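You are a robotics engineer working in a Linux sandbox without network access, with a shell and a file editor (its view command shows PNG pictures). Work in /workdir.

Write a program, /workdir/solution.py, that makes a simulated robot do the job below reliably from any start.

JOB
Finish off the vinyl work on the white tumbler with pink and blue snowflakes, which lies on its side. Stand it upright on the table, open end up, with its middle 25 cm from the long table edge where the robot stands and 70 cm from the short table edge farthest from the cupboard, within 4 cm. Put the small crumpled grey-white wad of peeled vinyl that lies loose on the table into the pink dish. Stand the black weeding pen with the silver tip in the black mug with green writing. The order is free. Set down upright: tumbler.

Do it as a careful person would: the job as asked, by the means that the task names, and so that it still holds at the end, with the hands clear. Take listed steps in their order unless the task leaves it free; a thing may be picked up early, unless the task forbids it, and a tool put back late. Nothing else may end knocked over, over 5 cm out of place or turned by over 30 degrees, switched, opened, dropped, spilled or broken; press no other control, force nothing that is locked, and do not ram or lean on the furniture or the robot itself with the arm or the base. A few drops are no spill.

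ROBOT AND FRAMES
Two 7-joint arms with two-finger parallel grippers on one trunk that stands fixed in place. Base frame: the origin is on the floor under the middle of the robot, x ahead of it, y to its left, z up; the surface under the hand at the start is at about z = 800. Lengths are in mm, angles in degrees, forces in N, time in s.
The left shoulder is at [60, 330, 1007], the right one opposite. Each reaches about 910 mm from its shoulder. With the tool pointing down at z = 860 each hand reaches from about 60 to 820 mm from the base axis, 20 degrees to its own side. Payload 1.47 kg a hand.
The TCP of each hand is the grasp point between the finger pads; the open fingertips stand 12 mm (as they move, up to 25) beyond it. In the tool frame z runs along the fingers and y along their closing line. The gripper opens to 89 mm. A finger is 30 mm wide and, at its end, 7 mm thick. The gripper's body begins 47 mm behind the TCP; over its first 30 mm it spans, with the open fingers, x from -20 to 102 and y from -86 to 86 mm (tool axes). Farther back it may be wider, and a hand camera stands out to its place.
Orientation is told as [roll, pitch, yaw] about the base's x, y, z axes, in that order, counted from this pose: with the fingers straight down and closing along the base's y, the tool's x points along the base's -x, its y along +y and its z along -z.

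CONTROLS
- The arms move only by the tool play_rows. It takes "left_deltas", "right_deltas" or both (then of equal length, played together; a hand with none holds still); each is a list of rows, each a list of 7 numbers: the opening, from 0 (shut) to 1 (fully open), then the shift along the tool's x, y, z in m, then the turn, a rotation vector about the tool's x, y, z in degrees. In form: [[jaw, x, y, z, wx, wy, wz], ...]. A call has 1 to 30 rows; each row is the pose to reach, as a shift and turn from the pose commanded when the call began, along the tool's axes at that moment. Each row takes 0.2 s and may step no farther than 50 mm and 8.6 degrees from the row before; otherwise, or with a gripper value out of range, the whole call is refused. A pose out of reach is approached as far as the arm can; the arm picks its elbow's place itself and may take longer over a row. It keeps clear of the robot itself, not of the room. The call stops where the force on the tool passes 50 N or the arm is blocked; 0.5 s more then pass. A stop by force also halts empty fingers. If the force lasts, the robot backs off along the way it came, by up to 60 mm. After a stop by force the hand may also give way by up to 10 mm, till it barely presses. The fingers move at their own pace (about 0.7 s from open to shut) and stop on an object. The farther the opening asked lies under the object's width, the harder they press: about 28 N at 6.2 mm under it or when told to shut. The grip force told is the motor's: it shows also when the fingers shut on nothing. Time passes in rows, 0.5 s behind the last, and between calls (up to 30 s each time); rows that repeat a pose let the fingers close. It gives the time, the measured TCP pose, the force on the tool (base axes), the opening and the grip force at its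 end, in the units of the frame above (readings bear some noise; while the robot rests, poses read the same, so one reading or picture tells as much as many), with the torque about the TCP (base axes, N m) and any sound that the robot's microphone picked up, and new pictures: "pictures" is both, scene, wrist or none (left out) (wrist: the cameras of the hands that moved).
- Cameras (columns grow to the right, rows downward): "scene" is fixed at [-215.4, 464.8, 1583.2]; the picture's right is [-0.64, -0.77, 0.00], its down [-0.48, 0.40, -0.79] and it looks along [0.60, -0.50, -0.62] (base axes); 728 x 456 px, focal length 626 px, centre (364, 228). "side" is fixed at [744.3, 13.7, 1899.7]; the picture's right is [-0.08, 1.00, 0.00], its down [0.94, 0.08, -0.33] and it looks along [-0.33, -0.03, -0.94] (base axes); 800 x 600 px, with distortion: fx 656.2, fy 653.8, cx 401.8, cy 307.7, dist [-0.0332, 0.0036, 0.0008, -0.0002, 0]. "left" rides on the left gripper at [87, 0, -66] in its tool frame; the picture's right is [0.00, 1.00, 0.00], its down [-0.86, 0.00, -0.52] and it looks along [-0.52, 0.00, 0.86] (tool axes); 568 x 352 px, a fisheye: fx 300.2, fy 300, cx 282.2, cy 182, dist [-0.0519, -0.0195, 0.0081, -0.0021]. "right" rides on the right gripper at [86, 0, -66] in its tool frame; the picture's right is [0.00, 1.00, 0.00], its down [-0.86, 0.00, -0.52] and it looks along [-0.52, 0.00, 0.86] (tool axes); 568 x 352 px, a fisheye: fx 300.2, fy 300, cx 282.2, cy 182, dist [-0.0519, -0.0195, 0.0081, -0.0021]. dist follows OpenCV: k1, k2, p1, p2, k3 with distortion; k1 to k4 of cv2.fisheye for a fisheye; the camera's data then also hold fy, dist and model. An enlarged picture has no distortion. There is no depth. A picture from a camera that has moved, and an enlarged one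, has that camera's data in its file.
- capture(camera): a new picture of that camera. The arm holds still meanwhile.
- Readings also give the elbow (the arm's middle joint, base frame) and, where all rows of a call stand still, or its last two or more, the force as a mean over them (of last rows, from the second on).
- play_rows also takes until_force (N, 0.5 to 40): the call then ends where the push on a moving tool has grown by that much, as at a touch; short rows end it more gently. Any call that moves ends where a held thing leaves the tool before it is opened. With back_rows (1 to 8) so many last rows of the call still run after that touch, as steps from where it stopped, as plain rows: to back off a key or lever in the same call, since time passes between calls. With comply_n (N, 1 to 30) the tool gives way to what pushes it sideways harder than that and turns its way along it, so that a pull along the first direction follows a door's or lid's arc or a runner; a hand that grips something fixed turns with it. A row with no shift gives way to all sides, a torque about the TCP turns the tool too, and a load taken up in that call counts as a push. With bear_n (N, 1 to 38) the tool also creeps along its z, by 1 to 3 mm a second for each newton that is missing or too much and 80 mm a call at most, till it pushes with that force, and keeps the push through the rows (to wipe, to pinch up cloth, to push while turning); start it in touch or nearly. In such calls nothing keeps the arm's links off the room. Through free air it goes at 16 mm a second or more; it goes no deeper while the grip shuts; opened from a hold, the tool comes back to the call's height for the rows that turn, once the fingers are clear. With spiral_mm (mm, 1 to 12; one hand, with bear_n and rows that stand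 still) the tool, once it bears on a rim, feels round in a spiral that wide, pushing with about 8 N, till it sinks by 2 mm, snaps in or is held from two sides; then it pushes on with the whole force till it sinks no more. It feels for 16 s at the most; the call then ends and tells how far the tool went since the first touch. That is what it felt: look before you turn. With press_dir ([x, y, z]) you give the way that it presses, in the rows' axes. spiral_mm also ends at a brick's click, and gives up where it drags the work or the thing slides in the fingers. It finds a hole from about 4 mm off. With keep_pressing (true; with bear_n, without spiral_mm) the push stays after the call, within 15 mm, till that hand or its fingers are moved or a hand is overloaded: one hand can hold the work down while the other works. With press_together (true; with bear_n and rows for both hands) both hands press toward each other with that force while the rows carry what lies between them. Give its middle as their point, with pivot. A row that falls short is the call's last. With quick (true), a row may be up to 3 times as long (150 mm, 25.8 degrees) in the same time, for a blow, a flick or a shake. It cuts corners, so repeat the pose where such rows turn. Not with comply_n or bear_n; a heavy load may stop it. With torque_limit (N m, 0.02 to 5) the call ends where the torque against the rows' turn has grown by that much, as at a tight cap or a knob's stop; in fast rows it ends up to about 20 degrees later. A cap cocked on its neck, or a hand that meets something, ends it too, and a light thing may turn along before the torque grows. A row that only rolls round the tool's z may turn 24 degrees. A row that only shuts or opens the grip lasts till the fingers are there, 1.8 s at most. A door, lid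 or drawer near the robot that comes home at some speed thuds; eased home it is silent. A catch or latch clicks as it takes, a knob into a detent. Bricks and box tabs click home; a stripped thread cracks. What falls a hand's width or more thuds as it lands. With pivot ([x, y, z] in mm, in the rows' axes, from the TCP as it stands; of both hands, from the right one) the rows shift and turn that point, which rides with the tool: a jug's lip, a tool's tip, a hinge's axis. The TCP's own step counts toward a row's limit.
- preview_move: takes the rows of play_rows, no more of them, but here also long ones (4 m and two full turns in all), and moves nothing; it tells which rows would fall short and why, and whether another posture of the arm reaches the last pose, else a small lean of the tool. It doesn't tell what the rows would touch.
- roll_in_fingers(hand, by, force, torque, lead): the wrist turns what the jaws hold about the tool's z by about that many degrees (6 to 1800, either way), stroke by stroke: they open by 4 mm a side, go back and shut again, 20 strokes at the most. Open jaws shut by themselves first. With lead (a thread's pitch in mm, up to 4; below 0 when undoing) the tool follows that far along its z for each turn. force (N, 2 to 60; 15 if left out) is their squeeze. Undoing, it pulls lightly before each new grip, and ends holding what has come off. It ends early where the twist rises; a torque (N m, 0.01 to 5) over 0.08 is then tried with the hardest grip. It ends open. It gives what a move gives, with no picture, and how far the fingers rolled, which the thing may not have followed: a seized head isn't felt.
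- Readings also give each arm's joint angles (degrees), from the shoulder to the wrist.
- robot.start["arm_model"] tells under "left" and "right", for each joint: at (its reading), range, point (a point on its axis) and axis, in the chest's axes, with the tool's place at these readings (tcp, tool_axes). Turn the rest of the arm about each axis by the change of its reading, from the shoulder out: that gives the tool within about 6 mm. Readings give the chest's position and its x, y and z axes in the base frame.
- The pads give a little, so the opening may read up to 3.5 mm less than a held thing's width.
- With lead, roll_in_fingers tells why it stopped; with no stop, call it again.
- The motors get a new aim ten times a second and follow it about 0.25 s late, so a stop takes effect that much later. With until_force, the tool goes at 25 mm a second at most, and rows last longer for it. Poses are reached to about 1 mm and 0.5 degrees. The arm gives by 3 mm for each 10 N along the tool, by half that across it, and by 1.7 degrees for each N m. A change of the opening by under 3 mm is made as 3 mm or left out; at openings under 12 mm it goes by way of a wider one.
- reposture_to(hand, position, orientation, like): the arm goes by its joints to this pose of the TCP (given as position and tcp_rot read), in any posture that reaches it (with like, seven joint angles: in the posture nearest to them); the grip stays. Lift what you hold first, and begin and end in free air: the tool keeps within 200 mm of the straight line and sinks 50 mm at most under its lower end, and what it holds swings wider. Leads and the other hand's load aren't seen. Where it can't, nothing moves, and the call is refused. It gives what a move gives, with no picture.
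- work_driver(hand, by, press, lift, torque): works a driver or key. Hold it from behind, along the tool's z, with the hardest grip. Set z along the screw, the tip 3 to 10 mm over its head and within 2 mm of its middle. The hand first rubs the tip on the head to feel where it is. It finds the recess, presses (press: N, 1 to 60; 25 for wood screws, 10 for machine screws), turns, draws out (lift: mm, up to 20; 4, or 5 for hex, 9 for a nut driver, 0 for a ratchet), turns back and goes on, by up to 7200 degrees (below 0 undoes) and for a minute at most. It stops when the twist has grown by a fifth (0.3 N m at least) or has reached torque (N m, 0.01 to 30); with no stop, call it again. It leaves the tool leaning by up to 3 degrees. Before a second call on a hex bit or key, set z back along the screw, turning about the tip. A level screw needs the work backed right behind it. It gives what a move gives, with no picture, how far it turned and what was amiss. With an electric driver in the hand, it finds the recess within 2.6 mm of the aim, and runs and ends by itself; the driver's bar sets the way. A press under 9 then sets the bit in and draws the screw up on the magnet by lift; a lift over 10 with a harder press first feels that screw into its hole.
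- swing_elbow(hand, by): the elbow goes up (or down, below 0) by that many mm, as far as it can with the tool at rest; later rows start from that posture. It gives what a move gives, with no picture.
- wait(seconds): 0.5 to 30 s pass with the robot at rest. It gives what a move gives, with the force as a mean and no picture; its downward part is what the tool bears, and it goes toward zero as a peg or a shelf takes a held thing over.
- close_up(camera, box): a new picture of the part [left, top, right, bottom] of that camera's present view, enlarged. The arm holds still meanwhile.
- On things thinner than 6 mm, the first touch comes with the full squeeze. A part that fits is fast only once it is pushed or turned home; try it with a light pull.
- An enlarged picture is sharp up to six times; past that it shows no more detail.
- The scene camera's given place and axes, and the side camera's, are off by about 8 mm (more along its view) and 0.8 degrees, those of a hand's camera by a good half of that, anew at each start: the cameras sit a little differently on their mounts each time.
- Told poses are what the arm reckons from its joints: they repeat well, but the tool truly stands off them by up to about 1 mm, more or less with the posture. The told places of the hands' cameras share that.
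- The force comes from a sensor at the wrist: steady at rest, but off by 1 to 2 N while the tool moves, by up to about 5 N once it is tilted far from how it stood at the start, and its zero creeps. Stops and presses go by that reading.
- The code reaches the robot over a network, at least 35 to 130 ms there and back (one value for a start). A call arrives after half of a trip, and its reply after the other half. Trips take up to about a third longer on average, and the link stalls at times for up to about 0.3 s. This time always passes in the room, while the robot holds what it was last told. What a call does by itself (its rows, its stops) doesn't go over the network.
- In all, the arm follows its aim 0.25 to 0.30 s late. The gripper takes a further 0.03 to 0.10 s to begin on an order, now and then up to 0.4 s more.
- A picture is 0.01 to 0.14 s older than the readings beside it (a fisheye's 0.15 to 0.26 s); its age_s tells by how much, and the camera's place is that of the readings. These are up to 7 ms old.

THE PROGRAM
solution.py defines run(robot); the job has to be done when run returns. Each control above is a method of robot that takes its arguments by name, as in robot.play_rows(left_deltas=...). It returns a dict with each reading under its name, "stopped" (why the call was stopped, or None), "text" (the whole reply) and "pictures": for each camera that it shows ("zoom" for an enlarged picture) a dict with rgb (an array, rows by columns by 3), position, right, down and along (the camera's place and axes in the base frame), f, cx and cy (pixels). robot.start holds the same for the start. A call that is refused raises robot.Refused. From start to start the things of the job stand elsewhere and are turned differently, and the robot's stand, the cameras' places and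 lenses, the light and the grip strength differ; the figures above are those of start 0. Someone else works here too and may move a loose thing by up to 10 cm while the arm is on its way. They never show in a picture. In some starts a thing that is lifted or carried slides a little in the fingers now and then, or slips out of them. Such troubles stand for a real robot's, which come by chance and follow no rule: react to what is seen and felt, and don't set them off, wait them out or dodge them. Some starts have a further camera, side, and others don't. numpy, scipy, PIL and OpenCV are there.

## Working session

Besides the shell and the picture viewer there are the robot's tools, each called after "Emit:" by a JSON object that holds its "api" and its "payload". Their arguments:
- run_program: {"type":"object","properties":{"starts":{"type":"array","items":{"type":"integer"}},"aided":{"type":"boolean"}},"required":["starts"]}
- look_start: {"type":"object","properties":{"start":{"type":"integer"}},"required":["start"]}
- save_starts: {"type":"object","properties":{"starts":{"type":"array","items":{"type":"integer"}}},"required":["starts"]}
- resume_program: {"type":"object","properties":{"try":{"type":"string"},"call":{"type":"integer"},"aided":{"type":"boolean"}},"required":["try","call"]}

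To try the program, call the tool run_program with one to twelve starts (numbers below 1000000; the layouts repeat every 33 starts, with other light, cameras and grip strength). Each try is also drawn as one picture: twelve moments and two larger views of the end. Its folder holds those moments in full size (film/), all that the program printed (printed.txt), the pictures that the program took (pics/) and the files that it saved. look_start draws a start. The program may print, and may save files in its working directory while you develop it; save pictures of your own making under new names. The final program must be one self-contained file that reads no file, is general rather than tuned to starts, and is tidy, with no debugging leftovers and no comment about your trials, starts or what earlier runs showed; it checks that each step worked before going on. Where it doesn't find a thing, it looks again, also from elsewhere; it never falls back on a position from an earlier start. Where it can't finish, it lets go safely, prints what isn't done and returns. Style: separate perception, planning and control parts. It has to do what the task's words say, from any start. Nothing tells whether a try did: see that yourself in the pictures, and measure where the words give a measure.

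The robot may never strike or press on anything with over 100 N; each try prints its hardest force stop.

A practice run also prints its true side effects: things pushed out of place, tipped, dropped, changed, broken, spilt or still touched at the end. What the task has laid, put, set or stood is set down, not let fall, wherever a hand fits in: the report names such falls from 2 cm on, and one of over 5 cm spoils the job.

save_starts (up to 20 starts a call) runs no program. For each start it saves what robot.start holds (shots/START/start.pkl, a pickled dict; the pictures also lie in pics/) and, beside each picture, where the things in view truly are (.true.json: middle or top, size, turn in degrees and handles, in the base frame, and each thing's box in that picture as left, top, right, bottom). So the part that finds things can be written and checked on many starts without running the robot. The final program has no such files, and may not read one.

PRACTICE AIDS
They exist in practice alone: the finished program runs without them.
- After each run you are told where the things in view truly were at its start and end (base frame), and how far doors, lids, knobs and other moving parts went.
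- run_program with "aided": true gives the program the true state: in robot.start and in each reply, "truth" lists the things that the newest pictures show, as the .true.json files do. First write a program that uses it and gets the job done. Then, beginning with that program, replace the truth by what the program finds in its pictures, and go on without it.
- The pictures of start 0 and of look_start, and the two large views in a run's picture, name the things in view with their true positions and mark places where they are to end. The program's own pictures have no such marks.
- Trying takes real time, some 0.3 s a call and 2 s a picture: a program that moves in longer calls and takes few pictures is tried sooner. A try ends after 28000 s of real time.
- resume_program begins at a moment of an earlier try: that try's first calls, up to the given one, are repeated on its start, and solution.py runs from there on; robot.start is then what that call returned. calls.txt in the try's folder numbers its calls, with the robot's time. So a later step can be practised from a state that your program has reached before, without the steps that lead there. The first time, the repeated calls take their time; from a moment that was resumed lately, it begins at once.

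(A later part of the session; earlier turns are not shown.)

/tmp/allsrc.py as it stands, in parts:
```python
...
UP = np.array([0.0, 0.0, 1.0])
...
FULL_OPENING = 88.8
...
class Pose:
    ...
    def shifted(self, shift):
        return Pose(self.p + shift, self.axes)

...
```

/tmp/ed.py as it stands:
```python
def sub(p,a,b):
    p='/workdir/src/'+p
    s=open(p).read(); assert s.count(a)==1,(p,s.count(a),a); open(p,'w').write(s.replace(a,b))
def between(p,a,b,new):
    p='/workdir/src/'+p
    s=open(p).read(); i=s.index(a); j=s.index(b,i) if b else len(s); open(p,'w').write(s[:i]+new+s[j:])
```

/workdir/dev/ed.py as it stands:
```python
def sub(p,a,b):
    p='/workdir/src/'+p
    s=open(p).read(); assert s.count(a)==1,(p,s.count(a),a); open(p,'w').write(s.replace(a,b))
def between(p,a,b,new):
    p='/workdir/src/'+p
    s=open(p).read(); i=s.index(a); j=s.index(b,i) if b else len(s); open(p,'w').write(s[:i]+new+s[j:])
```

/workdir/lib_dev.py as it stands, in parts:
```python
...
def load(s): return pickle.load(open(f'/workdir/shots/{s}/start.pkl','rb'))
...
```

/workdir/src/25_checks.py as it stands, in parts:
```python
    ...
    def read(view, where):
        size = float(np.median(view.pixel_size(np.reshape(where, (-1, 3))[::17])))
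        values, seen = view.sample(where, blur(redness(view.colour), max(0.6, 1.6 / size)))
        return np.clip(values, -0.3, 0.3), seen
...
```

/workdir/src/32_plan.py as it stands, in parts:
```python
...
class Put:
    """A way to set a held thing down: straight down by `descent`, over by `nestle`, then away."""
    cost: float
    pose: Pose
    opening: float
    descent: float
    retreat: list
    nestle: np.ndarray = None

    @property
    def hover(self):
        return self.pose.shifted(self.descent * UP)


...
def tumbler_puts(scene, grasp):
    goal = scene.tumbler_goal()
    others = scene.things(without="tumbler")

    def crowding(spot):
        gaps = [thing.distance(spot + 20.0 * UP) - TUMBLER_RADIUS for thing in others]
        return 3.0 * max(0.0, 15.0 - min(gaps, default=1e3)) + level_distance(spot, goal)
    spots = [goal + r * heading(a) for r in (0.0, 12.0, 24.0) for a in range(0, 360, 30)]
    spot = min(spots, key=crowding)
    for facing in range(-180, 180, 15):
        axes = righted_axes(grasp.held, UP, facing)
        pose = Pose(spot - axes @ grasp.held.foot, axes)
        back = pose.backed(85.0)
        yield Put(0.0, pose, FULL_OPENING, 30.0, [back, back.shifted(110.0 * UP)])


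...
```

View /workdir/runs/021_start40/film.png

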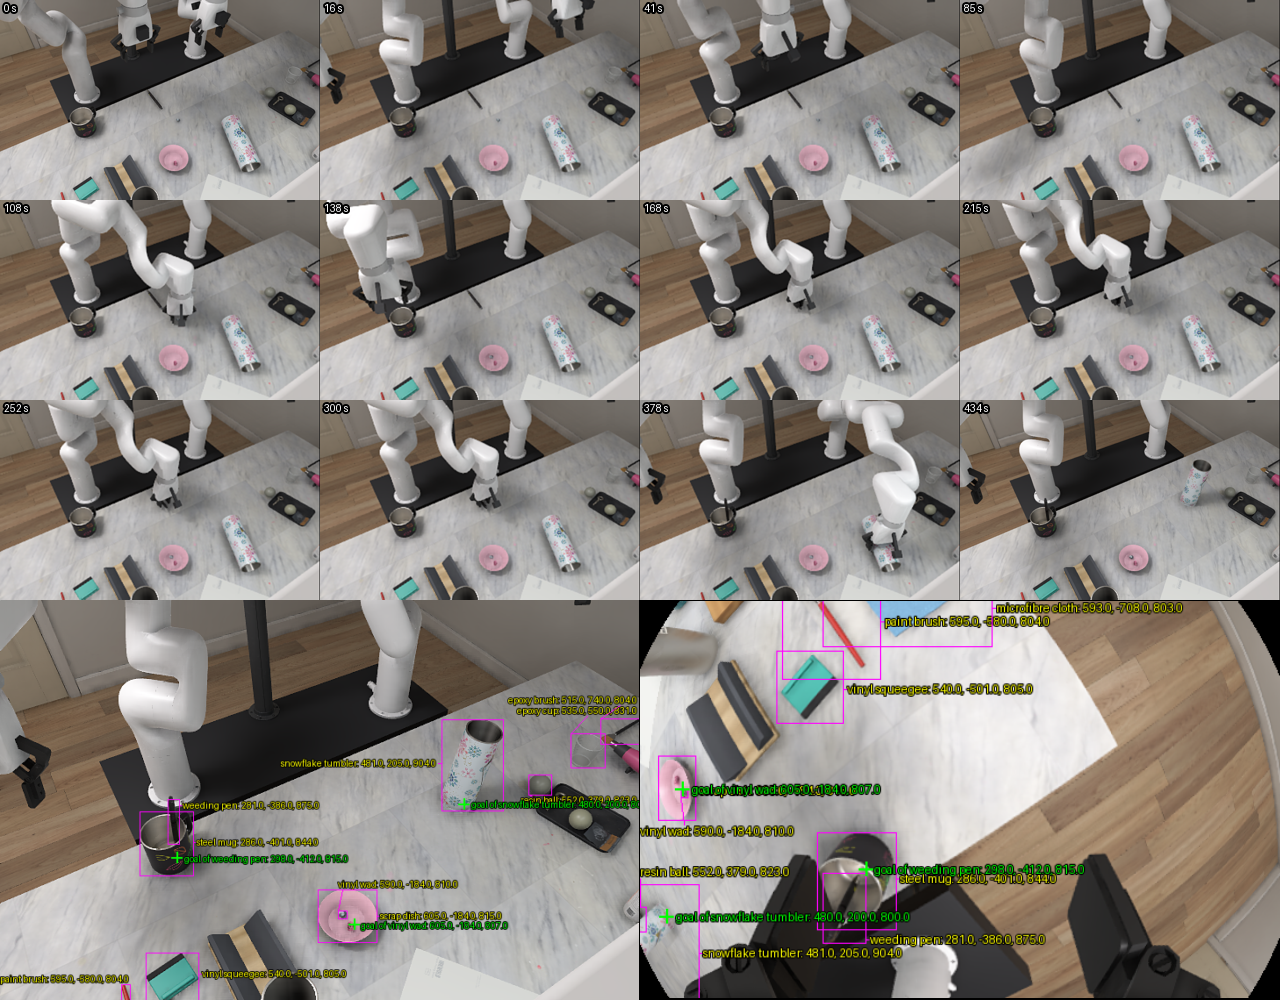

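```bash
cd /workdir && cp solution.py exp/dev_build.py && grep -n "^ *28[4-9]\|^ *29[0-2]" runs/021_start40/calls.txt | cut -c1-160; for d in runs/01[256]_* runs/02[01]_*; do grep "check/tumbler/is_in_place bler" $d/trace.txt | tail -1 | grep -o "bler\[[^ ]*" ; done | sed 's/.*,//' | paste -s
cat > solution.py <<'E'
import numpy as np, cv2
def run(robot):
    def show(o,tag):
        T=[t for t in o.get('truth',[]) if t['name'] in('snowflake tumbler',)]
        print(tag,o['t'],o['left_position'],o['left_ft_force'],o['left_torque'],o['left_grip_width'],[(t['centre'],t['tilt'],t['foot_top_z']) for t in T],[l for l in o['text'].split('\n') if 'sound' in l.lower() or 'thud' in l])
    show(robot.start,'s')
    for w in (77.2,81,88.8):
        show(robot.play_rows(left_deltas=[[w/88.8,0,0,0,0,0,0]]*3),'o')
    for k in range(7):
        show(robot.play_rows(left_deltas=[[1,0,0,-0.014,0,0,0]]),'b')
    for k in range(3):
        show(robot.play_rows(left_deltas=[[1,0.015*i,0,0,0,0,0] for i in (1,2)]),'u')
    robot.capture(camera='left'); robot.capture(camera='scene')
E
```

```text
284:284 391.4 s play_rows
285:285 391.4 s capture
286:286 392.8 s play_rows
287:287 396.9 s play_rows
288:288 398.3 s play_rows
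289:289 399.5 s play_rows
290:290 400.9 s play_rows
291:291 404.3 s play_rows
292:292 404.4 s preview_move
903]2/0	903]-43/0	902]16/0	902]-30/0	903]12/0	903]-10/0	904]-160/2	902]4/0	902]14/0	904]-5/2	903]-1/0	903]-46/0	902]-145/0	903]-17/0	904]1/3	903]-20/0	903]-15/1	903]14/0	903]-13/0	903]-1/0	903]-14/0	903]-25/0	903]16/0	903]0/0	903]0/0	903]0/0	904]-25/3	903]14/0	902]-15/0	903]1/0	903]-100/0	903]18/0	903]60/1	903]-46/0	903]-45/0	903]29/1	903]-15/0
```

Emit:
{"api": "resume_program", "payload": {"try": "021_start40", "call": 287, "aided": true}}

```text
start 40: the program ran to its end; ended at 410 s after 15 calls; force stops 0; side effects: snowflake tumbler was let fall 2 cm into its place; picture: runs/022_start40/film.png
truly, at the start (base frame, mm): snowflake tumbler middle [688.0, 63.0, 837.0], turned -112.0 degrees; vinyl wad middle [457.0, -63.0, 806.0], turned 64.0 degrees; scrap dish middle [605.0, -184.0, 815.0], turned -6.0 degrees; weeding pen middle [298.0, -91.0, 807.0], turned -90.0 degrees; steel mug middle [287.0, -402.0, 844.0], turned -134.0 degrees; vinyl overhang middle [592.0, 101.0, 836.0], its own corners [[587.0, 102.0, 800.0], [588.0, 102.0, 800.0], [596.0, 99.0, 800.0], [596.0, 99.0, 800.0]], 39% lying open; vinyl wad middle [620.0, -185.0, 811.0], turned -6.0 degrees; resin ball middle [552.0, 379.0, 823.0], turned -90.0 degrees; tumbler cradle middle [595.0, -370.0, 821.0], turned -90.0 degrees
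truly, at the end (base frame, mm): snowflake tumbler middle [481.0, 205.0, 904.0], turned -25.0 degrees; craft table top [680.0, 50.0, 800.0], turned -90.0 degrees; vinyl wad middle [590.0, -184.0, 810.0], turned 90.0 degrees; scrap dish middle [605.0, -184.0, 815.0], turned -6.0 degrees; weeding pen middle [281.0, -386.0, 875.0], turned -73.0 degrees; steel mug middle [286.0, -401.0, 844.0], turned -133.0 degrees; long vinyl strip middle [512.0, 217.0, 877.0], its own corners [[518.0, 202.0, 926.0], [503.0, 228.0, 814.0], [499.0, 232.0, 816.0], [518.0, 207.0, 928.0]], 22% lying open; vinyl overhang middle [479.0, 200.0, 803.0], its own corners [[493.0, 230.0, 800.0], [492.0, 231.0, 801.0], [494.0, 234.0, 804.0], [494.0, 234.0, 804.0]], 44% lying open; resin ball middle [552.0, 379.0, 823.0], turned -90.0 degrees; eye bolt middle [600.0, 384.0, 808.0], turned 100.0 degrees; resin ball middle [670.0, 373.0, 826.0], turned -90.0 degrees; vinyl wad middle [620.0, -185.0, 811.0], turned -6.0 degrees; vinyl squeegee middle [540.0, -501.0, 805.0], turned -82.0 degrees; paint brush middle [595.0, -580.0, 804.0], turned -2.0 degrees; tool tray middle [659.0, 404.0, 804.0], turned -77.0 degrees; microfibre cloth middle [593.0, -708.0, 803.0], its own corners [[516.0, -633.0, 803.0], [520.0, -780.0, 805.0], [667.0, -780.0, 804.0], [663.0, -633.0, 803.0]], 100% lying open
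truly, parts that move: heat gun switch turns from -12 (shut) to 12 (open) degrees: -12 at the start, -12 to -12 on the way, -12 at the end; kitchen scale tare button slides from 0 (shut) to 2 (open) mm: -0 at the start, -0 to -0 on the way, -0 at the end; UV lamp tray slides from 0 (shut) to 85 (open) mm: 0 at the start, 0 to 0 on the way, 0 at the end
s 396.9 [477.5, 195.1, 908.8] [-0.7, 0.4, 0.4] [-0.15, 0.06, -0.11] 73.6 [([479.0, 199.0, 903.0], 0, [800.0, 1005.0])] []
o 398.3 [477.5, 195.1, 908.8] [-1.1, 0.1, 0.6] [-0.1, 0.02, -0.16] 77.2 [([481.0, 205.0, 904.0], 3, [800.0, 1009.0])] []
o 399.5 [477.5, 195.1, 908.8] [-1.0, 0.2, 0.7] [-0.12, 0.04, -0.17] 81.1 [([481.0, 205.0, 904.0], 3, [800.0, 1009.0])] []
o 400.9 [477.5, 195.1, 908.8] [-0.9, 0.1, 0.6] [-0.1, 0.03, -0.14] 88.8 [([481.0, 205.0, 904.0], 3, [800.0, 1009.0])] []
b 401.6 [470.3, 183.8, 909.4] [-0.7, 0.1, 0.3] [-0.07, 0.01, -0.11] 88.8 [([481.0, 205.0, 904.0], 3, [800.0, 1009.0])] []
b 402.4 [463.2, 171.2, 909.3] [-0.6, 0.3, 0.4] [-0.08, 0.01, -0.11] 88.8 [([481.0, 205.0, 904.0], 3, [800.0, 1009.0])] []
b 403.2 [456.1, 159.0, 909.1] [-0.8, -0.5, -0.1] [-0.01, -0.02, -0.08] 88.8 [([481.0, 205.0, 904.0], 3, [800.0, 1009.0])] []
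b 404.0 [449.2, 147.1, 909.2] [-0.5, 0.1, 0.7] [-0.11, 0.03, -0.08] 88.8 [([481.0, 205.0, 904.0], 3, [800.0, 1009.0])] []
b 404.8 [442.7, 134.3, 908.5] [-0.7, 0.0, 0.5] [-0.09, 0.02, -0.1] 88.8 [([481.0, 205.0, 904.0], 3, [800.0, 1009.0])] []
b 405.6 [435.0, 122.3, 908.7] [-0.7, 0.5, 0.7] [-0.11, 0.03, -0.14] 88.8 [([481.0, 205.0, 904.0], 3, [800.0, 1009.0])] []
b 406.4 [428.4, 110.6, 909.1] [-0.3, 0.1, 0.3] [-0.07, 0.01, -0.07] 88.8 [([481.0, 205.0, 904.0], 3, [800.0, 1009.0])] []
u 407.4 [428.8, 110.7, 938.6] [-0.9, 0.2, 0.3] [-0.07, 0.01, -0.14] 88.8 [([481.0, 205.0, 904.0], 3, [800.0, 1009.0])] []
u 408.5 [428.2, 109.8, 969.1] [-0.4, 0.2, 0.5] [-0.09, 0.02, -0.08] 88.8 [([481.0, 205.0, 904.0], 3, [800.0, 1009.0])] []
u 409.5 [428.5, 110.1, 998.9] [-1.0, 0.0, 0.3] [-0.06, 0.0, -0.15] 88.8 [([481.0, 205.0, 904.0], 3, [800.0, 1009.0])] []
```

```bash
cd /workdir && cat > solution.py <<'E'
import numpy as np, cv2
def run(robot):
    robot.wait(seconds=0.5)
E
```

```text
(no output)
```

Emit:
{"api": "resume_program", "payload": {"try": "021_start40", "call": 287}}

```text
start 40: the program ran to its end; ended at 398 s after 1 calls; force stops 0; side effects: tumbler is still touched; picture: runs/023_start40/film.png
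truly, at the start (base frame, mm): snowflake tumbler middle [688.0, 63.0, 837.0], turned -112.0 degrees; vinyl wad middle [457.0, -63.0, 806.0], turned 64.0 degrees; scrap dish middle [605.0, -184.0, 815.0], turned -6.0 degrees; weeding pen middle [298.0, -91.0, 807.0], turned -90.0 degrees; steel mug middle [287.0, -402.0, 844.0], turned -134.0 degrees; vinyl overhang middle [592.0, 101.0, 836.0], its own corners [[587.0, 102.0, 800.0], [588.0, 102.0, 800.0], [596.0, 99.0, 800.0], [596.0, 99.0, 800.0]], 39% lying open; vinyl wad middle [620.0, -185.0, 811.0], turned -6.0 degrees; resin ball middle [552.0, 379.0, 823.0], turned -90.0 degrees; tumbler cradle middle [595.0, -370.0, 821.0], turned -90.0 degrees
truly, at the end (base frame, mm): snowflake tumbler middle [479.0, 199.0, 903.0], turned -25.0 degrees; craft table top [680.0, 50.0, 800.0], turned -90.0 degrees; vinyl wad middle [590.0, -184.0, 810.0], turned 90.0 degrees; scrap dish middle [605.0, -184.0, 815.0], turned -6.0 degrees; weeding pen middle [281.0, -386.0, 875.0], turned -73.0 degrees; steel mug middle [286.0, -401.0, 844.0], turned -133.0 degrees; long vinyl strip middle [511.0, 213.0, 876.0], its own corners [[516.0, 195.0, 925.0], [503.0, 228.0, 814.0], [499.0, 231.0, 816.0], [516.0, 200.0, 926.0]], 21% lying open; vinyl overhang middle [480.0, 200.0, 800.0], its own corners [[495.0, 234.0, 795.0], [495.0, 233.0, 795.0], [495.0, 233.0, 805.0], [495.0, 233.0, 805.0]], 29% lying open; resin ball middle [552.0, 379.0, 823.0], turned -90.0 degrees; eye bolt middle [600.0, 384.0, 808.0], turned 100.0 degrees; resin ball middle [670.0, 373.0, 826.0], turned -90.0 degrees; tool tray middle [659.0, 404.0, 804.0], turned -77.0 degrees; key ring bag middle [723.0, 386.0, 811.0]; epoxy cup middle [535.0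, 550.0, 831.0], turned -90.0 degrees; vinyl squeegee middle [540.0, -501.0, 805.0], turned -82.0 degrees; glue bottle cap middle [872.0, 296.0, 920.0], turned -90.0 degrees
```

```bash
cd /workdir && cat > dev/over.py <<'E'
import pickle,glob,sys
for d in sorted(glob.glob('runs/02[01]_*')):
    L=pickle.load(open(d+'/log.pkl','rb')); out=[]
    for e in L:
        if 'put_tumbler' in e['tag'] or 'check/tumbler' in e['tag']:
            T={t['name']:t for t in e['st'].get('truth',[])}
            o=T.get('vinyl overhang'); b=T.get('snowflake tumbler')
            if o and b and b['tilt']<20: out.append((e['tag'][:5],b['tilt'],b['foot_top_z'][0],o['centre'][2],[c[2] for c in o.get('own_corners',o.get('corners',[]))]))
    print(d[-7:],out[-3:])
print(o or T.keys())
E
python3 dev/over.py | cut -c1-220
```

```text
start18 [('put_t', 0, 829.0, 829.0, [824.0, 824.0, 834.0, 834.0]), ('check', 0, 800.0, 802.0, [800.0, 800.0, 805.0, 805.0]), ('check', 0, 800.0, 802.0, [800.0, 800.0, 805.0, 805.0])]
start34 [('put_t', 0, 832.0, 832.0, [828.0, 827.0, 837.0, 837.0]), ('check', 0, 800.0, 802.0, [800.0, 801.0, 805.0, 805.0]), ('check', 0, 800.0, 802.0, [800.0, 801.0, 805.0, 805.0])]
start35 [('put_t', 0, 830.0, 830.0, [825.0, 825.0, 835.0, 835.0]), ('check', 0, 800.0, 802.0, [800.0, 800.0, 805.0, 805.0]), ('check', 0, 800.0, 802.0, [800.0, 800.0, 805.0, 805.0])]
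start36 [('put_t', 0, 832.0, 833.0, [828.0, 828.0, 838.0, 838.0]), ('check', 0, 800.0, 802.0, [800.0, 801.0, 805.0, 805.0]), ('check', 0, 800.0, 802.0, [800.0, 801.0, 805.0, 805.0])]
start37 [('put_t', 0, 832.0, 832.0, [827.0, 827.0, 837.0, 837.0]), ('check', 0, 800.0, 802.0, [800.0, 801.0, 805.0, 805.0]), ('check', 0, 800.0, 802.0, [800.0, 801.0, 805.0, 805.0])]
start38 [('put_t', 0, 831.0, 831.0, [826.0, 826.0, 836.0, 836.0]), ('check', 0, 800.0, 802.0, [800.0, 801.0, 805.0, 805.0]), ('check', 0, 800.0, 802.0, [800.0, 801.0, 805.0, 805.0])]
start39 [('put_t', 0, 833.0, 833.0, [828.0, 828.0, 838.0, 838.0]), ('check', 0, 800.0, 802.0, [800.0, 801.0, 805.0, 805.0]), ('check', 0, 800.0, 802.0, [800.0, 801.0, 805.0, 805.0])]
start40 [('put_t', 0, 830.0, 830.0, [825.0, 825.0, 835.0, 835.0]), ('check', 3, 800.0, 803.0, [800.0, 801.0, 804.0, 804.0]), ('check', 3, 800.0, 803.0, [800.0, 801.0, 804.0, 804.0])]
start41 [('put_t', 0, 830.0, 830.0, [825.0, 825.0, 835.0, 835.0]), ('check', 0, 800.0, 802.0, [801.0, 801.0, 805.0, 805.0]), ('check', 0, 800.0, 802.0, [801.0, 801.0, 805.0, 805.0])]
start42 [('put_t', 1, 831.0, 832.0, [827.0, 827.0, 837.0, 837.0]), ('check', 0, 800.0, 800.0, [795.0, 795.0, 805.0, 805.0]), ('check', 0, 800.0, 800.0, [795.0, 795.0, 805.0, 805.0])]
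start43 [('put_t', 0, 834.0, 834.0, [830.0, 830.0, 839.0, 839.0]), ('check', 0, 800.0, 802.0, [800.0, 801.0, 805.0, 805.0]), ('check', 0, 800.0, 802.0, [800.0, 801.0, 805.0, 805.0])]
start44 [('put_t', 0, 833.0, 834.0, [832.0, 832.0, 838.0, 838.0]), ('check', 0, 800.0, 802.0, [800.0, 800.0, 805.0, 805.0]), ('check', 0, 800.0, 802.0, [800.0, 800.0, 805.0, 805.0])]
start45 [('put_t', 0, 828.0, 828.0, [823.0, 823.0, 833.0, 833.0]), ('check', 0, 800.0, 802.0, [800.0, 800.0, 805.0, 805.0]), ('check', 0, 800.0, 802.0, [800.0, 800.0, 805.0, 805.0])]
start46 [('put_t', 1, 826.0, 827.0, [822.0, 823.0, 832.0, 832.0]), ('check', 1, 800.0, 802.0, [800.0, 800.0, 805.0, 805.0]), ('check', 1, 800.0, 802.0, [800.0, 800.0, 805.0, 805.0])]
start47 [('put_t', 1, 828.0, 828.0, [824.0, 824.0, 833.0, 833.0]), ('check', 0, 800.0, 802.0, [800.0, 800.0, 805.0, 805.0]), ('check', 0, 800.0, 802.0, [800.0, 800.0, 805.0, 805.0])]
start48 [('put_t', 0, 826.0, 826.0, [822.0, 822.0, 831.0, 831.0]), ('check', 0, 800.0, 802.0, [800.0, 801.0, 805.0, 805.0]), ('check', 0, 800.0, 802.0, [800.0, 801.0, 805.0, 805.0])]
start49 [('put_t', 3, 825.0, 828.0, [824.0, 828.0, 834.0, 834.0]), ('check', 1, 800.0, 802.0, [800.0, 801.0, 806.0, 806.0]), ('check', 1, 800.0, 802.0, [800.0, 801.0, 806.0, 806.0])]
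start50 [('put_t', 0, 833.0, 833.0, [828.0, 828.0, 838.0, 838.0]), ('check', 0, 800.0, 802.0, [800.0, 800.0, 805.0, 805.0]), ('check', 0, 800.0, 802.0, [800.0, 800.0, 805.0, 805.0])]
{'name': 'vinyl overhang', 'centre': [431.0, 296.0, 802.0], 'corners': [[463.0, 277.0, 802.0], [450.0, 328.0, 803.0], [398.0, 314.0, 802.0], [412.0, 263.0, 802.0]], 'top_z': 805.0, 'own_corners': [[440.0, 327.0, 800.0], 
```

```bash
cd /workdir && cat > solution.py <<'E'
import numpy as np, cv2
def run(robot):
    def show(o,tag):
        T={t['name']:t for t in o.get('truth',[])}
        b=T.get('snowflake tumbler'); v=T.get('vinyl overhang')
        print(tag,o['t'],o['left_position'][2],o['left_ft_force'][2],o['left_grip_width'],b and (b['centre'],b['tilt'],b['foot_top_z'][0]),v and [c[2] for c in v['own_corners']])
    show(robot.capture(camera='scene'),'s')
    show(robot.wait(seconds=3),'w')
    for k in range(2):
        show(robot.play_rows(left_deltas=[[0,-0.001,0,0,0,0,0]]),'d')
    for k in range(2):
        show(robot.play_rows(left_deltas=[[0,0.001,0,0,0,0,0]]),'u')
    show(robot.play_rows(left_deltas=[[71/88.8,0,0,0,0,0,0]]),'o')
    show(robot.play_rows(left_deltas=[[74.2/88.8,0,0,0,0,0,0]]),'o')
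    show(robot.play_rows(left_deltas=[[77.5/88.8,0,0,0,0,0,0]]),'o')
    for k in range(3): show(robot.capture(camera='scene'),'c')
    show(robot.play_rows(left_deltas=[[1,0,0,0,0,0,0]]),'o')
    show(robot.play_rows(left_deltas=[[1,0,0,-0.02*k,0,0,0] for k in (1,2,3,4)]),'b')
E
```

```text
(no output)
```

Emit:
{"api": "resume_program", "payload": {"try": "021_start40", "call": 287, "aided": true}}

```text
start 40: the program crashed; ended at 397 s after 1 calls; force stops 0; side effects: tumbler is still touched; picture: runs/024_start40/film.png
truly, at the start (base frame, mm): snowflake tumbler middle [688.0, 63.0, 837.0], turned -112.0 degrees; vinyl wad middle [457.0, -63.0, 806.0], turned 64.0 degrees; scrap dish middle [605.0, -184.0, 815.0], turned -6.0 degrees; weeding pen middle [298.0, -91.0, 807.0], turned -90.0 degrees; steel mug middle [287.0, -402.0, 844.0], turned -134.0 degrees; vinyl overhang middle [592.0, 101.0, 836.0], its own corners [[587.0, 102.0, 800.0], [588.0, 102.0, 800.0], [596.0, 99.0, 800.0], [596.0, 99.0, 800.0]], 39% lying open; vinyl wad middle [620.0, -185.0, 811.0], turned -6.0 degrees; resin ball middle [552.0, 379.0, 823.0], turned -90.0 degrees; tumbler cradle middle [595.0, -370.0, 821.0], turned -90.0 degrees
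truly, at the end (base frame, mm): snowflake tumbler middle [479.0, 199.0, 903.0], turned -25.0 degrees; craft table top [680.0, 50.0, 800.0], turned -90.0 degrees; vinyl wad middle [590.0, -184.0, 810.0], turned 90.0 degrees; scrap dish middle [605.0, -184.0, 815.0], turned -6.0 degrees; weeding pen middle [281.0, -386.0, 875.0], turned -73.0 degrees; steel mug middle [286.0, -401.0, 844.0], turned -133.0 degrees; long vinyl strip middle [511.0, 213.0, 876.0], its own corners [[516.0, 195.0, 925.0], [503.0, 228.0, 814.0], [499.0, 231.0, 816.0], [516.0, 200.0, 926.0]], 21% lying open; vinyl overhang middle [480.0, 200.0, 800.0], its own corners [[495.0, 234.0, 795.0], [495.0, 233.0, 795.0], [495.0, 233.0, 805.0], [495.0, 233.0, 805.0]], 29% lying open; resin ball middle [552.0, 379.0, 823.0], turned -90.0 degrees; eye bolt middle [600.0, 384.0, 808.0], turned 100.0 degrees; resin ball middle [670.0, 373.0, 826.0], turned -90.0 degrees; tool tray middle [659.0, 404.0, 804.0], turned -77.0 degrees; key ring bag middle [723.0, 386.0, 811.0]; epoxy cup middle [535.0, 550.0, 831.0], turned -90.0 degrees; vinyl squeegee middle [540.0, -501.0, 805.0], turned -82.0 degrees; glue bottle cap middle [872.0, 296.0, 920.0], turned -90.0 degrees
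Traceback (most recent call last):
  File "solution.py", line 7, in run
    show(robot.capture(camera='scene'),'s')
    ~~~~^^^^^^^^^^^^^^^^^^^^^^^^^^^^^^^^^^^
  File "solution.py", line 6, in show
    print(tag,o['t'],o['left_position'][2],o['left_ft_force'][2],o['left_grip_width'],b and (b['centre'],b['tilt'],b['foot_top_z'][0]),v and [c[2] for c in v['own_corners']])
              ~^^^^^
KeyError: 't'
```

```bash
cd /workdir && sed -i "s/print(tag,o\['t'\],o\['left_position'\]\[2\],o\['left_ft_force'\]\[2\],o\['left_grip_width'\],/print(tag,o.get('t'),o.get('left_position'),o.get('left_ft_force'),o.get('left_grip_width'),/; s/^def run(robot):/def run(robot):\n    import functools; robot.play_rows=functools.partial(robot.play_rows,pictures='scene')/" solution.py && head -8 solution.py
```

```text
import numpy as np, cv2
def run(robot):
    import functools; robot.play_rows=functools.partial(robot.play_rows,pictures='scene')
    def show(o,tag):
        T={t['name']:t for t in o.get('truth',[])}
        b=T.get('snowflake tumbler'); v=T.get('vinyl overhang')
        print(tag,o.get('t'),o.get('left_position'),o.get('left_ft_force'),o.get('left_grip_width'),b and (b['centre'],b['tilt'],b['foot_top_z'][0]),v and [c[2] for c in v['own_corners']])
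    show(robot.capture(camera='scene'),'s')
```

Emit:
{"api": "resume_program", "payload": {"try": "021_start40", "call": 287, "aided": true}}

```text
start 40: the program ran to its end; ended at 410 s after 14 calls; force stops 0; side effects: none; picture: runs/025_start40/film.png
truly, at the start (base frame, mm): snowflake tumbler middle [688.0, 63.0, 837.0], turned -112.0 degrees; vinyl wad middle [457.0, -63.0, 806.0], turned 64.0 degrees; scrap dish middle [605.0, -184.0, 815.0], turned -6.0 degrees; weeding pen middle [298.0, -91.0, 807.0], turned -90.0 degrees; steel mug middle [287.0, -402.0, 844.0], turned -134.0 degrees; vinyl overhang middle [592.0, 101.0, 836.0], its own corners [[587.0, 102.0, 800.0], [588.0, 102.0, 800.0], [596.0, 99.0, 800.0], [596.0, 99.0, 800.0]], 39% lying open; vinyl wad middle [620.0, -185.0, 811.0], turned -6.0 degrees; resin ball middle [552.0, 379.0, 823.0], turned -90.0 degrees; tumbler cradle middle [595.0, -370.0, 821.0], turned -90.0 degrees
truly, at the end (base frame, mm): snowflake tumbler middle [479.0, 200.0, 903.0], turned -24.0 degrees; craft table top [680.0, 50.0, 800.0], turned -90.0 degrees; vinyl wad middle [590.0, -184.0, 810.0], turned 90.0 degrees; scrap dish middle [605.0, -184.0, 815.0], turned -6.0 degrees; weeding pen middle [281.0, -386.0, 875.0], turned -73.0 degrees; steel mug middle [286.0, -401.0, 844.0], turned -133.0 degrees; long vinyl strip middle [511.0, 213.0, 877.0], its own corners [[515.0, 196.0, 925.0], [502.0, 228.0, 814.0], [498.0, 231.0, 816.0], [515.0, 201.0, 927.0]], 22% lying open; vinyl overhang middle [479.0, 200.0, 802.0], its own corners [[494.0, 234.0, 800.0], [491.0, 230.0, 800.0], [494.0, 233.0, 805.0], [494.0, 233.0, 805.0]], 60% lying open; resin ball middle [552.0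, 379.0, 823.0], turned -90.0 degrees; eye bolt middle [600.0, 384.0, 808.0], turned 100.0 degrees; resin ball middle [670.0, 373.0, 826.0], turned -90.0 degrees; tool tray middle [659.0, 404.0, 804.0], turned -77.0 degrees; vinyl wad middle [620.0, -185.0, 811.0], turned -6.0 degrees; key ring bag middle [723.0, 386.0, 811.0]; vinyl squeegee middle [540.0, -501.0, 805.0], turned -82.0 degrees; paint brush middle [595.0, -580.0, 804.0], turned -2.0 degrees
s None None None None ([479.0, 199.0, 903.0], 0, 800.0) [795.0, 795.0, 805.0, 805.0]
w 400.5 [477.5, 195.1, 908.8] [-1.0, 0.3, 0.4] 73.6 ([479.0, 199.0, 903.0], 0, 800.0) [795.0, 795.0, 805.0, 805.0]
d 401.3 [477.6, 195.3, 908.7] [-1.7, 0.7, 3.4] 73.6 ([479.0, 199.0, 903.0], 0, 800.0) [795.0, 795.0, 805.0, 805.0]
d 402.1 [477.6, 195.3, 908.7] [-1.8, 0.7, 3.4] 73.6 ([479.0, 199.0, 903.0], 0, 800.0) [795.0, 795.0, 805.0, 805.0]
u 402.9 [477.6, 195.3, 908.7] [-1.7, 0.7, 3.4] 73.6 ([479.0, 199.0, 903.0], 0, 800.0) [795.0, 795.0, 805.0, 805.0]
u 403.7 [477.6, 195.2, 908.8] [-1.1, 0.3, 1.0] 73.6 ([479.0, 199.0, 903.0], 0, 800.0) [795.0, 795.0, 805.0, 805.0]
o 405.0 [477.5, 195.3, 908.7] [-1.8, 0.3, 0.3] 73.6 ([479.0, 199.0, 903.0], 0, 800.0) [795.0, 795.0, 805.0, 805.0]
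o 406.4 [477.5, 195.2, 908.8] [-1.3, 0.0, 0.4] 74.4 ([479.0, 200.0, 903.0], 0, 800.0) [800.0, 800.0, 805.0, 805.0]
o 407.8 [477.4, 195.2, 908.8] [-1.0, -0.1, 0.5] 77.2 ([479.0, 200.0, 903.0], 0, 800.0) [800.0, 800.0, 805.0, 805.0]
c None None None None ([479.0, 200.0, 903.0], 0, 800.0) [800.0, 800.0, 805.0, 805.0]
c None None None None ([479.0, 200.0, 903.0], 0, 800.0) [800.0, 800.0, 805.0, 805.0]
c None None None None ([479.0, 200.0, 903.0], 0, 800.0) [800.0, 800.0, 805.0, 805.0]
o 408.9 [477.4, 195.2, 908.8] [-1.4, -0.2, 0.6] 88.8 ([479.0, 200.0, 903.0], 0, 800.0) [800.0, 800.0, 805.0, 805.0]
b 410.3 [437.2, 126.0, 908.6] [-0.6, -0.1, 0.3] 88.8 ([479.0, 200.0, 903.0], 0, 800.0) [800.0, 800.0, 805.0, 805.0]
```

```bash
cd /workdir && cat > solution.py <<'E'
import numpy as np, cv2
def run(robot):
    def show(o,tag):
        T={t['name']:t for t in o.get('truth',[])}
        b=T.get('snowflake tumbler'); v=T.get('vinyl overhang')
        print(tag,o.get('left_ft_force'),o.get('left_grip_width'),o.get('left_finger_force'),b and (b['centre'],b['tilt'],b['foot_top_z'][0]),v and [c[2] for c in v['own_corners']])
    robot.capture(camera='scene')
    for w in (73.2,76.8,80,88.8):
        show(robot.play_rows(left_deltas=[[w/88.8,0,0,0,0,0,0]]*3),'o')
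    show(robot.play_rows(left_deltas=[[1,0,0,-0.02*k,0,0,0] for k in (1,2,3,4)]),'b')
E
```

```text
(no output)
```

Emit:
{"api": "resume_program", "payload": {"try": "021_start40", "call": 287, "aided": true}}

```text
start 40: the program ran to its end; ended at 404 s after 6 calls; force stops 0; side effects: snowflake tumbler was let fall 2 cm into its place; picture: runs/026_start40/film.png
truly, at the start (base frame, mm): snowflake tumbler middle [688.0, 63.0, 837.0], turned -112.0 degrees; vinyl wad middle [457.0, -63.0, 806.0], turned 64.0 degrees; scrap dish middle [605.0, -184.0, 815.0], turned -6.0 degrees; weeding pen middle [298.0, -91.0, 807.0], turned -90.0 degrees; steel mug middle [287.0, -402.0, 844.0], turned -134.0 degrees; vinyl overhang middle [592.0, 101.0, 836.0], its own corners [[587.0, 102.0, 800.0], [588.0, 102.0, 800.0], [596.0, 99.0, 800.0], [596.0, 99.0, 800.0]], 39% lying open; vinyl wad middle [620.0, -185.0, 811.0], turned -6.0 degrees; resin ball middle [552.0, 379.0, 823.0], turned -90.0 degrees; tumbler cradle middle [595.0, -370.0, 821.0], turned -90.0 degrees
truly, at the end (base frame, mm): snowflake tumbler middle [482.0, 205.0, 904.0], turned -25.0 degrees; craft table top [680.0, 50.0, 800.0], turned -90.0 degrees; vinyl wad middle [590.0, -184.0, 810.0], turned 90.0 degrees; scrap dish middle [605.0, -184.0, 815.0], turned -6.0 degrees; weeding pen middle [281.0, -386.0, 875.0], turned -73.0 degrees; steel mug middle [286.0, -401.0, 844.0], turned -133.0 degrees; long vinyl strip middle [513.0, 217.0, 877.0], its own corners [[519.0, 202.0, 926.0], [503.0, 229.0, 814.0], [499.0, 232.0, 816.0], [520.0, 207.0, 927.0]], 21% lying open; vinyl overhang middle [479.0, 200.0, 803.0], its own corners [[493.0, 230.0, 800.0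], [493.0, 231.0, 801.0], [494.0, 234.0, 804.0], [494.0, 234.0, 804.0]], 46% lying open; resin ball middle [552.0, 379.0, 823.0], turned -90.0 degrees; eye bolt middle [600.0, 384.0, 808.0], turned 100.0 degrees; resin ball middle [670.0, 373.0, 826.0], turned -90.0 degrees; tool tray middle [659.0, 404.0, 804.0], turned -77.0 degrees; vinyl wad middle [620.0, -185.0, 811.0], turned -6.0 degrees; key ring bag middle [723.0, 386.0, 811.0]; vinyl squeegee middle [540.0, -501.0, 805.0], turned -82.0 degrees; paint brush middle [595.0, -580.0, 804.0], turned -2.0 degrees
o [-1.7, 0.3, 0.4] 73.6 1.4 ([482.0, 205.0, 904.0], 3, 799.0) [800.0, 801.0, 804.0, 804.0]
o [-1.0, 0.0, 0.6] 76.8 0.0 ([482.0, 205.0, 904.0], 3, 799.0) [800.0, 801.0, 804.0, 804.0]
o [-1.2, 0.0, 0.4] 79.6 0.1 ([482.0, 205.0, 904.0], 3, 799.0) [800.0, 801.0, 804.0, 804.0]
o [-1.0, -0.2, 0.6] 88.8 0.1 ([482.0, 205.0, 904.0], 3, 799.0) [800.0, 801.0, 804.0, 804.0]
b [-0.7, 0.2, 0.6] 88.8 0.0 ([482.0, 205.0, 904.0], 3, 799.0) [800.0, 801.0, 804.0, 804.0]
```

```bash
cd /workdir && ls runs/021_start40; cat > solution.py <<'E'
import numpy as np, cv2
def run(robot):
    def show(o,tag):
        T={t['name']:t for t in o.get('truth',[])}
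        b=T.get('snowflake tumbler'); v=T.get('vinyl overhang')
        print(tag,o.get('left_ft_force'),o.get('left_grip_width'),o.get('left_finger_force'),b and (b['centre'],b['tilt'],b['foot_top_z'][0]),v and [c[2] for c in v['own_corners']])
    robot.capture(camera='scene')
    show(robot.play_rows(left_deltas=[[0,-0.001,0,0,0,0,0]]*2),'d')
    for w in (77.2,80.7,88.8):
        show(robot.play_rows(left_deltas=[[w/88.8,0,0,0,0,0,0]]*3),'o')
    show(robot.play_rows(left_deltas=[[1,0,0,-0.02*k,0,0,0] for k in (1,2,3,4)]),'b')
E
```

```text
cal.pkl
calls.txt
film
film.png
log.pkl
pics
printed.txt
solution.py
trace.txt
```

Emit:
{"api": "resume_program", "payload": {"try": "021_start40", "call": 287, "aided": true}}

```text
start 40: the program ran to its end; ended at 404 s after 6 calls; force stops 0; side effects: none; picture: runs/027_start40/film.png
truly, at the start (base frame, mm): snowflake tumbler middle [688.0, 63.0, 837.0], turned -112.0 degrees; vinyl wad middle [457.0, -63.0, 806.0], turned 64.0 degrees; scrap dish middle [605.0, -184.0, 815.0], turned -6.0 degrees; weeding pen middle [298.0, -91.0, 807.0], turned -90.0 degrees; steel mug middle [287.0, -402.0, 844.0], turned -134.0 degrees; vinyl overhang middle [592.0, 101.0, 836.0], its own corners [[587.0, 102.0, 800.0], [588.0, 102.0, 800.0], [596.0, 99.0, 800.0], [596.0, 99.0, 800.0]], 39% lying open; vinyl wad middle [620.0, -185.0, 811.0], turned -6.0 degrees; resin ball middle [552.0, 379.0, 823.0], turned -90.0 degrees; tumbler cradle middle [595.0, -370.0, 821.0], turned -90.0 degrees
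truly, at the end (base frame, mm): snowflake tumbler middle [479.0, 200.0, 902.0], turned -25.0 degrees; craft table top [680.0, 50.0, 800.0], turned -90.0 degrees; vinyl wad middle [590.0, -184.0, 810.0], turned 90.0 degrees; scrap dish middle [605.0, -184.0, 815.0], turned -6.0 degrees; weeding pen middle [281.0, -386.0, 875.0], turned -73.0 degrees; steel mug middle [286.0, -401.0, 844.0], turned -133.0 degrees; long vinyl strip middle [511.0, 213.0, 876.0], its own corners [[516.0, 195.0, 925.0], [503.0, 228.0, 814.0], [499.0, 231.0, 815.0], [516.0, 201.0, 926.0]], 21% lying open; vinyl overhang middle [480.0, 200.0, 800.0], its own corners [[495.0, 234.0, 795.0], [495.0, 233.0, 795.0], [495.0, 233.0, 805.0], [495.0, 233.0, 805.0]], 29% lying open; resin ball middle [552.0, 379.0, 823.0], turned -90.0 degrees; eye bolt middle [600.0, 384.0, 808.0], turned 100.0 degrees; resin ball middle [670.0, 373.0, 826.0], turned -90.0 degrees; tool tray middle [659.0, 404.0, 804.0], turned -77.0 degrees; vinyl wad middle [620.0, -185.0, 811.0], turned -6.0 degrees; key ring bag middle [723.0, 386.0, 811.0]; vinyl squeegee middle [540.0, -501.0, 805.0], turned -82.0 degrees; paint brush middle [595.0, -580.0, 804.0], turned -2.0 degrees
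d [-1.7, 0.6, 3.7] 73.6 27.7 ([479.0, 199.0, 903.0], 0, 800.0) [795.0, 795.0, 805.0, 805.0]
o [-1.1, 0.1, 0.7] 77.2 0.1 ([479.0, 200.0, 902.0], 0, 800.0) [795.0, 795.0, 805.0, 805.0]
o [-1.0, 0.0, 0.5] 81.1 0.0 ([479.0, 200.0, 902.0], 0, 800.0) [795.0, 795.0, 805.0, 805.0]
o [-0.9, 0.2, 0.5] 88.8 0.1 ([479.0, 200.0, 902.0], 0, 800.0) [795.0, 795.0, 805.0, 805.0]
b [-0.7, -0.4, 0.6] 88.8 0.0 ([479.0, 200.0, 902.0], 0, 800.0) [795.0, 795.0, 805.0, 805.0]
```

```bash
cd /workdir && python3 - <<'E'
exec(open('dev/ed.py').read())
sub('32_plan.py','yield Put(0.0, pose, FULL_OPENING, 30.0, [back, back.shifted(110.0 * UP)])','yield Put(0.0, pose, FULL_OPENING, 30.0, [back, back.shifted(110.0 * UP)], nestle=-1.0 * UP)')
sub('32_plan.py','"""A way to set a held thing down: straight down by `descent`, over by `nestle`, then away."""','"""A way to set a held thing down: straight down by `descent`, on by `nestle`, then away."""')
E
d=runs/021_start47; grep -n "=====\|SETBACK\|^pick\|lower_to\|is_in_place wad\|^find_wad\|IN wad\|^VIEW.* take\|^VIEW.*check/wad" $d/trace.txt | grep -v zoom | sed 's/bler\[[^ ]* //; s/pen\[[^ ]* //; s/mug\[[^ ]*//' | awk '/===== tumbler|===== pen/{s=1;print;next} /===== wad/{s=0} !s' | cut -c1-170
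```

```text
48:find_wad -> [320.  120.  804.7] (0.087 0.066) 7.7s
49:===== wad
60:find_wad -> [320.5 118.4 804.7] (0.117 0.008) 
61:pick wad -> (right Grasp P[320.5 118.4 825.4] x-0 z0 t0 o38)  2.9s
64:VIEW 18 right take wad[319,120,806]-16/0 dish[467,-94,815]-1/0  wad[482,-94,811]-1/0
65:find_wad -> [320.  118.4 804.7] (0.095 0.001) 
70:lower_to_touch right P[320.  118.4 825.4] x-0 z0 t0 -> -1.4  5.2s
82:SETBACK Setback('the fingers did not close on the wad')
83:===== wad
93:find_wad -> None (0.008 0.005) 
94:find_wad -> [243.5  63.9 804.7] (0.078 0.063) 
98:find_wad -> [242.5  63.9 804.7] (0.12 0.005) 
99:pick wad -> (right Grasp P[242.5  63.9 825.4] x-0 z0 t0 o38)  6.5s
104:VIEW 25 right take wad[241,65,806]-17/0 dish[467,-94,815]-1/0  wad[482,-94,811]-1/0
105:find_wad -> [242.   63.4 804.7] (0.091 0.001) 
110:lower_to_touch right P[242.   63.4 825.4] x-0 z0 t0 -> -1.3  5.4s
118:SETBACK Setback('the wad began to roll between the fingers')
119:===== wad
131:find_wad -> [242.   63.4 804.7] (0.117 0.004) 
132:pick wad -> (right Grasp P[242.   63.4 825.4] x90 z0 t0 o38)  4.8s
135:VIEW 30 right take wad[241,64,806]-14/0 dish[467,-94,815]-1/0  wad[482,-94,811]-1/0
136:find_wad -> [242.   64.4 804.7] (0.107) 
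141:lower_to_touch right P[242.   64.4 825.4] x90 z0 t0 -> -1.5  5.7s
150:     IN wad [-0.4  0.3 18.8] tilt 1 z 831.0
152:     IN wad [-1.4 -0.6 18.5] tilt 2 z 830.0
154:     IN wad [74.5 40.  58.8] tilt 141 z 793.0
156:     IN wad [ 74.5  42.9 190.7] tilt 156 z 793.0
157:SETBACK Setback('the wad slipped out of the fingers')
159:     IN wad [-47.3  -3.4 188.2] tilt 0 z 804.0
161:VIEW 31 right check/wad/is_in_place/look_into_dish/dish/examine wad[462,-32,803]-112/156 dish[467,-94,815]-1/0  wad[482,-94,811]-1/0
165:is_in_place wad -> False  7.8s
166:===== wad
174:find_wad -> None (0.01 0.008) 
175:find_wad -> [460.3 -36.1 804.7] (0.036 0.015) 
181:find_wad -> [459.7 -36.1 804.7] (0.102 0.001) 
182:pick wad -> (None None)  
183:SETBACK Setback('no hand can take the wad where it is')
185:VIEW 39 right check/wad/is_in_place/look_into_dish/dish/examine wad[462,-32,803]-112/156 dish[467,-94,815]-1/0  wad[482,-94,811]-1/0
189:is_in_place wad -> False  4.4s
190:===== pen
242:===== tumbler
289:===== tumbler
335:===== tumbler
398:===== wad
411:find_wad -> [461.3 -35.6 804.7] (0.101 0.004) 
412:pick wad -> (left Grasp P[461.3 -26.6 825.4] x-90 z0 t0 o38)  1.4s
418:VIEW 83 left take wad[462,-32,803]-112/156 dish[467,-94,815]-1/0  wad[482,-94,811]-1/0
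419:find_wad -> None (0.012) 
422:SETBACK Setback('the wad is no longer where it was')
425:VIEW 84 left check/wad/is_in_place/look_into_dish/dish/examine wad[462,-32,803]-112/156 dish[467,-94,815]-1/0  wad[482,-94,811]-1/0
429:is_in_place wad -> False  5.4s
430:===== wad
438:find_wad -> [462.3 -29.4 804.7] (0.072 0.004) 
439:pick wad -> (left Grasp P[462.3 -20.4 825.4] x90 z0 t0 o38)  2.8s
442:VIEW 90 left take wad[462,-32,803]-112/156 dish[467,-94,815]-1/0  wad[482,-94,811]-1/0
443:find_wad -> [462.8 -30.9 804.7] (0.056) 
448:lower_to_touch left P[462.8 -21.9 825.4] x90 z0 t0 -> -1  6.5s
457:     IN wad [-10.    0.8  23.1] tilt 154 z 823.0
459:     IN wad [-10.1   1.5  22.7] tilt 155 z 836.0
464:     IN wad [-10.1   0.8  23.5] tilt 157 z 812.0
466:     IN wad [-10.2   0.8  23.3] tilt 157 z 799.0
467:lower_to_touch left P[462.  -94.9 830.9] x-0 z0 t0 -> None  5.8s
474:VIEW 92 left check/wad/is_in_place/look_into_dish/dish/examine wad[452,-96,807]158/156 dish[467,-95,815]-1/0  wad[482,-95,811]-1/0
478:is_in_place wad -> True  4.6s
```

```bash
cd /workdir && d=runs/021_start44; awk '/===== pen/{f++} f==1' $d/trace.txt | grep -A22 "put_pen" | cut -c1-210
```

```text
VIEW 54 right put_pen bler[638,113,837]-112/90 wad[429,-82,810]144/0 dish[429,-95,815]-84/0 pen[248,-42,839]-91/90 mug[253,-225,844]-127/0 wad[431,-110,811]-84/0
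pen_end_error -> 1  
  # 215 283.7 play r 22 [269.2, -251.7, 1034.6] F [2.5, -0.2, 1.7] w 12.0 27.1 
     IN pen [-41.3   0.2  32.4] tilt 179 z 922.0
carry_to_place -> Put P[ 269.4 -251.9  923.5] x-75 z-75 t74 o32.0  9.1s
  # 216 286.1 play r 13 [269.3, -251.1, 1001.2] F [2.8, -0.4, 2.6] w 12.0 26.6 stopped in row 6 (right hand): the force on the tool changed by as much as was asked; the 
     IN pen [-40.8   0.5  32.9] tilt 179 z 889.0
lower_to_touch right P[ 269.4 -251.9  923.5] x-75 z-75 t74 -> 77.7  4.1s
  # 217 299.7 play r 21 [290.3, -42.4, 886.0] F [0.3, 0.1, -0.6] w 12.0 27.4 
     IN pen [-41.2   0.4  32.3] tilt 101 z 836.0
  # 218 302.1 play r 6 [291.7, -41.6, 842.2] F [0.6, 0.0, -0.5] w 12.0 26.8 
     IN pen [-40.4   1.   32.8] tilt 100 z 794.0
  # 219 306.1 play r 20 [291.9, -41.8, 829.0] F [0.5, -0.1, 0.2] w 12.0 27.1 stopped in row 17 (right hand): the force on the tool changed by as much as was asked; the
     IN pen [-41.3   0.8  25.7] tilt 90 z 798.0
lower_to_touch right P[291.5 -41.9 827.7] x-1 z179 t6 -> 1.3  7.4s
  # 220 307.6 play r 3 [291.9, -41.8, 829.0] F [0.3, -0.1, -0.4] w 15.6 0.0 
  # 221 308.8 play r 3 [291.9, -41.8, 829.0] F [0.3, -0.1, -0.6] w 18.8 0.0 
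  # 222 310.3 play r 3 [291.9, -41.8, 829.0] F [0.3, -0.1, -0.5] w 35.5 0.1 
  # 223 311.6 play r 3 [291.9, -41.8, 829.0] F [0.5, 0.0, -0.7] w 35.5 0.1 
  # 224 313.2 play r 5 [298.9, -42.1, 892.5] F [0.9, -0.2, -0.8] w 35.5 0.0 
SETBACK Setback('the pen did not come down at its place')
  # 226 315.3 play r 6 [313.6, -216.7, 1053.5] F [0.7, 0.0, -0.4] w 35.5 0.1 
  # 227 316.9 play r 3 [313.8, -216.8, 1054.0] F [0.5, -0.2, -0.2] w 88.8 0.1 
```

```bash
cd /workdir && cat > dev/slips.py <<'E'
import glob,re,sys,numpy as np
N=0
for d in sorted(glob.glob('runs/01[256]_*')+glob.glob('runs/02[01]_*')):
    L=open(d+'/trace.txt').read().split('\n'); N+=1; out=[]
    for i,l in enumerate(L):
        m=re.match(r"SETBACK.*the (\w+) slipped",l)
        if not m: continue
        key={'wad':'wad','pen':'pen','tumbler':'bler'}[m[1]]
        get=lambda l,k:[np.array(eval(x)) for x in re.findall(k+r'(\[[^\]]*\])',l)]
        bef=next(get(x,key) for x in L[:i][::-1] if x.startswith('VIEW') and ' take' in x and get(x,key))[0]
        x=next((x for x in L[i:] if x.startswith('VIEW') and get(x,key) and (key!='wad' or ' take' in x or len(get(x,key))>1)),None)
        if x is None: continue
        aft=get(x,key)[0]; s=f"{m[1][0]}:{np.hypot(*(aft-bef)[:2]):.0f}"
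        if key=='wad' and get(x,'dish'): s+=f"(r{np.hypot(*(aft-get(x,'dish')[0])[:2]):.0f})"
        out.append(s)
    if out: print(d[5:],*out)
print(N)
E
python3 dev/slips.py; d=runs/021_start47; sed -n 148,156p $d/trace.txt | cut -c1-150
```

```text
012_start4 w:245(r10)
012_start5 p:21 t:46
015_start10 t:21 t:9
016_start16 w:151(r79) t:33 t:0
016_start17 p:25
016_start18 w:5(r100)
016_start20 t:141
016_start21 w:123(r118)
020_start35 t:11
021_start40 p:14 p:38
021_start44 t:12 t:27 t:73
021_start46 w:115(r91) t:99 t:9
021_start47 w:241(r62) t:4 t:27
021_start49 t:6 t:44
021_start50 p:16
37
  # 145 203.3 play r 3 [242.4, 64.7, 825.1] F [-0.2, 0.0, 0.1] w 15.7 27.8 
  # 146 204.6 play r 3 [242.7, 64.4, 855.8] F [0.1, 0.3, -0.2] w 15.7 0.3 
     IN wad [-0.4  0.3 18.8] tilt 1 z 831.0
  # 147 205.9 play r 3 [242.6, 64.4, 855.5] F [0.0, 0.4, 0.0] w 14.3 27.6 
     IN wad [-1.4 -0.6 18.5] tilt 2 z 830.0
  # 149 209.0 play r 17 [376.8, -37.2, 863.9] F [-0.1, 0.1, -0.3] w 0.0 21.3 stopped in row 11 (right hand): the held thing left the tool; the command
     IN wad [74.5 40.  58.8] tilt 141 z 793.0
  # 150 211.5 play r 9 [376.5, -37.2, 993.8] F [-0.4, 0.2, 0.0] w 0.0 21.2 
     IN wad [ 74.5  42.9 190.7] tilt 156 z 793.0
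```

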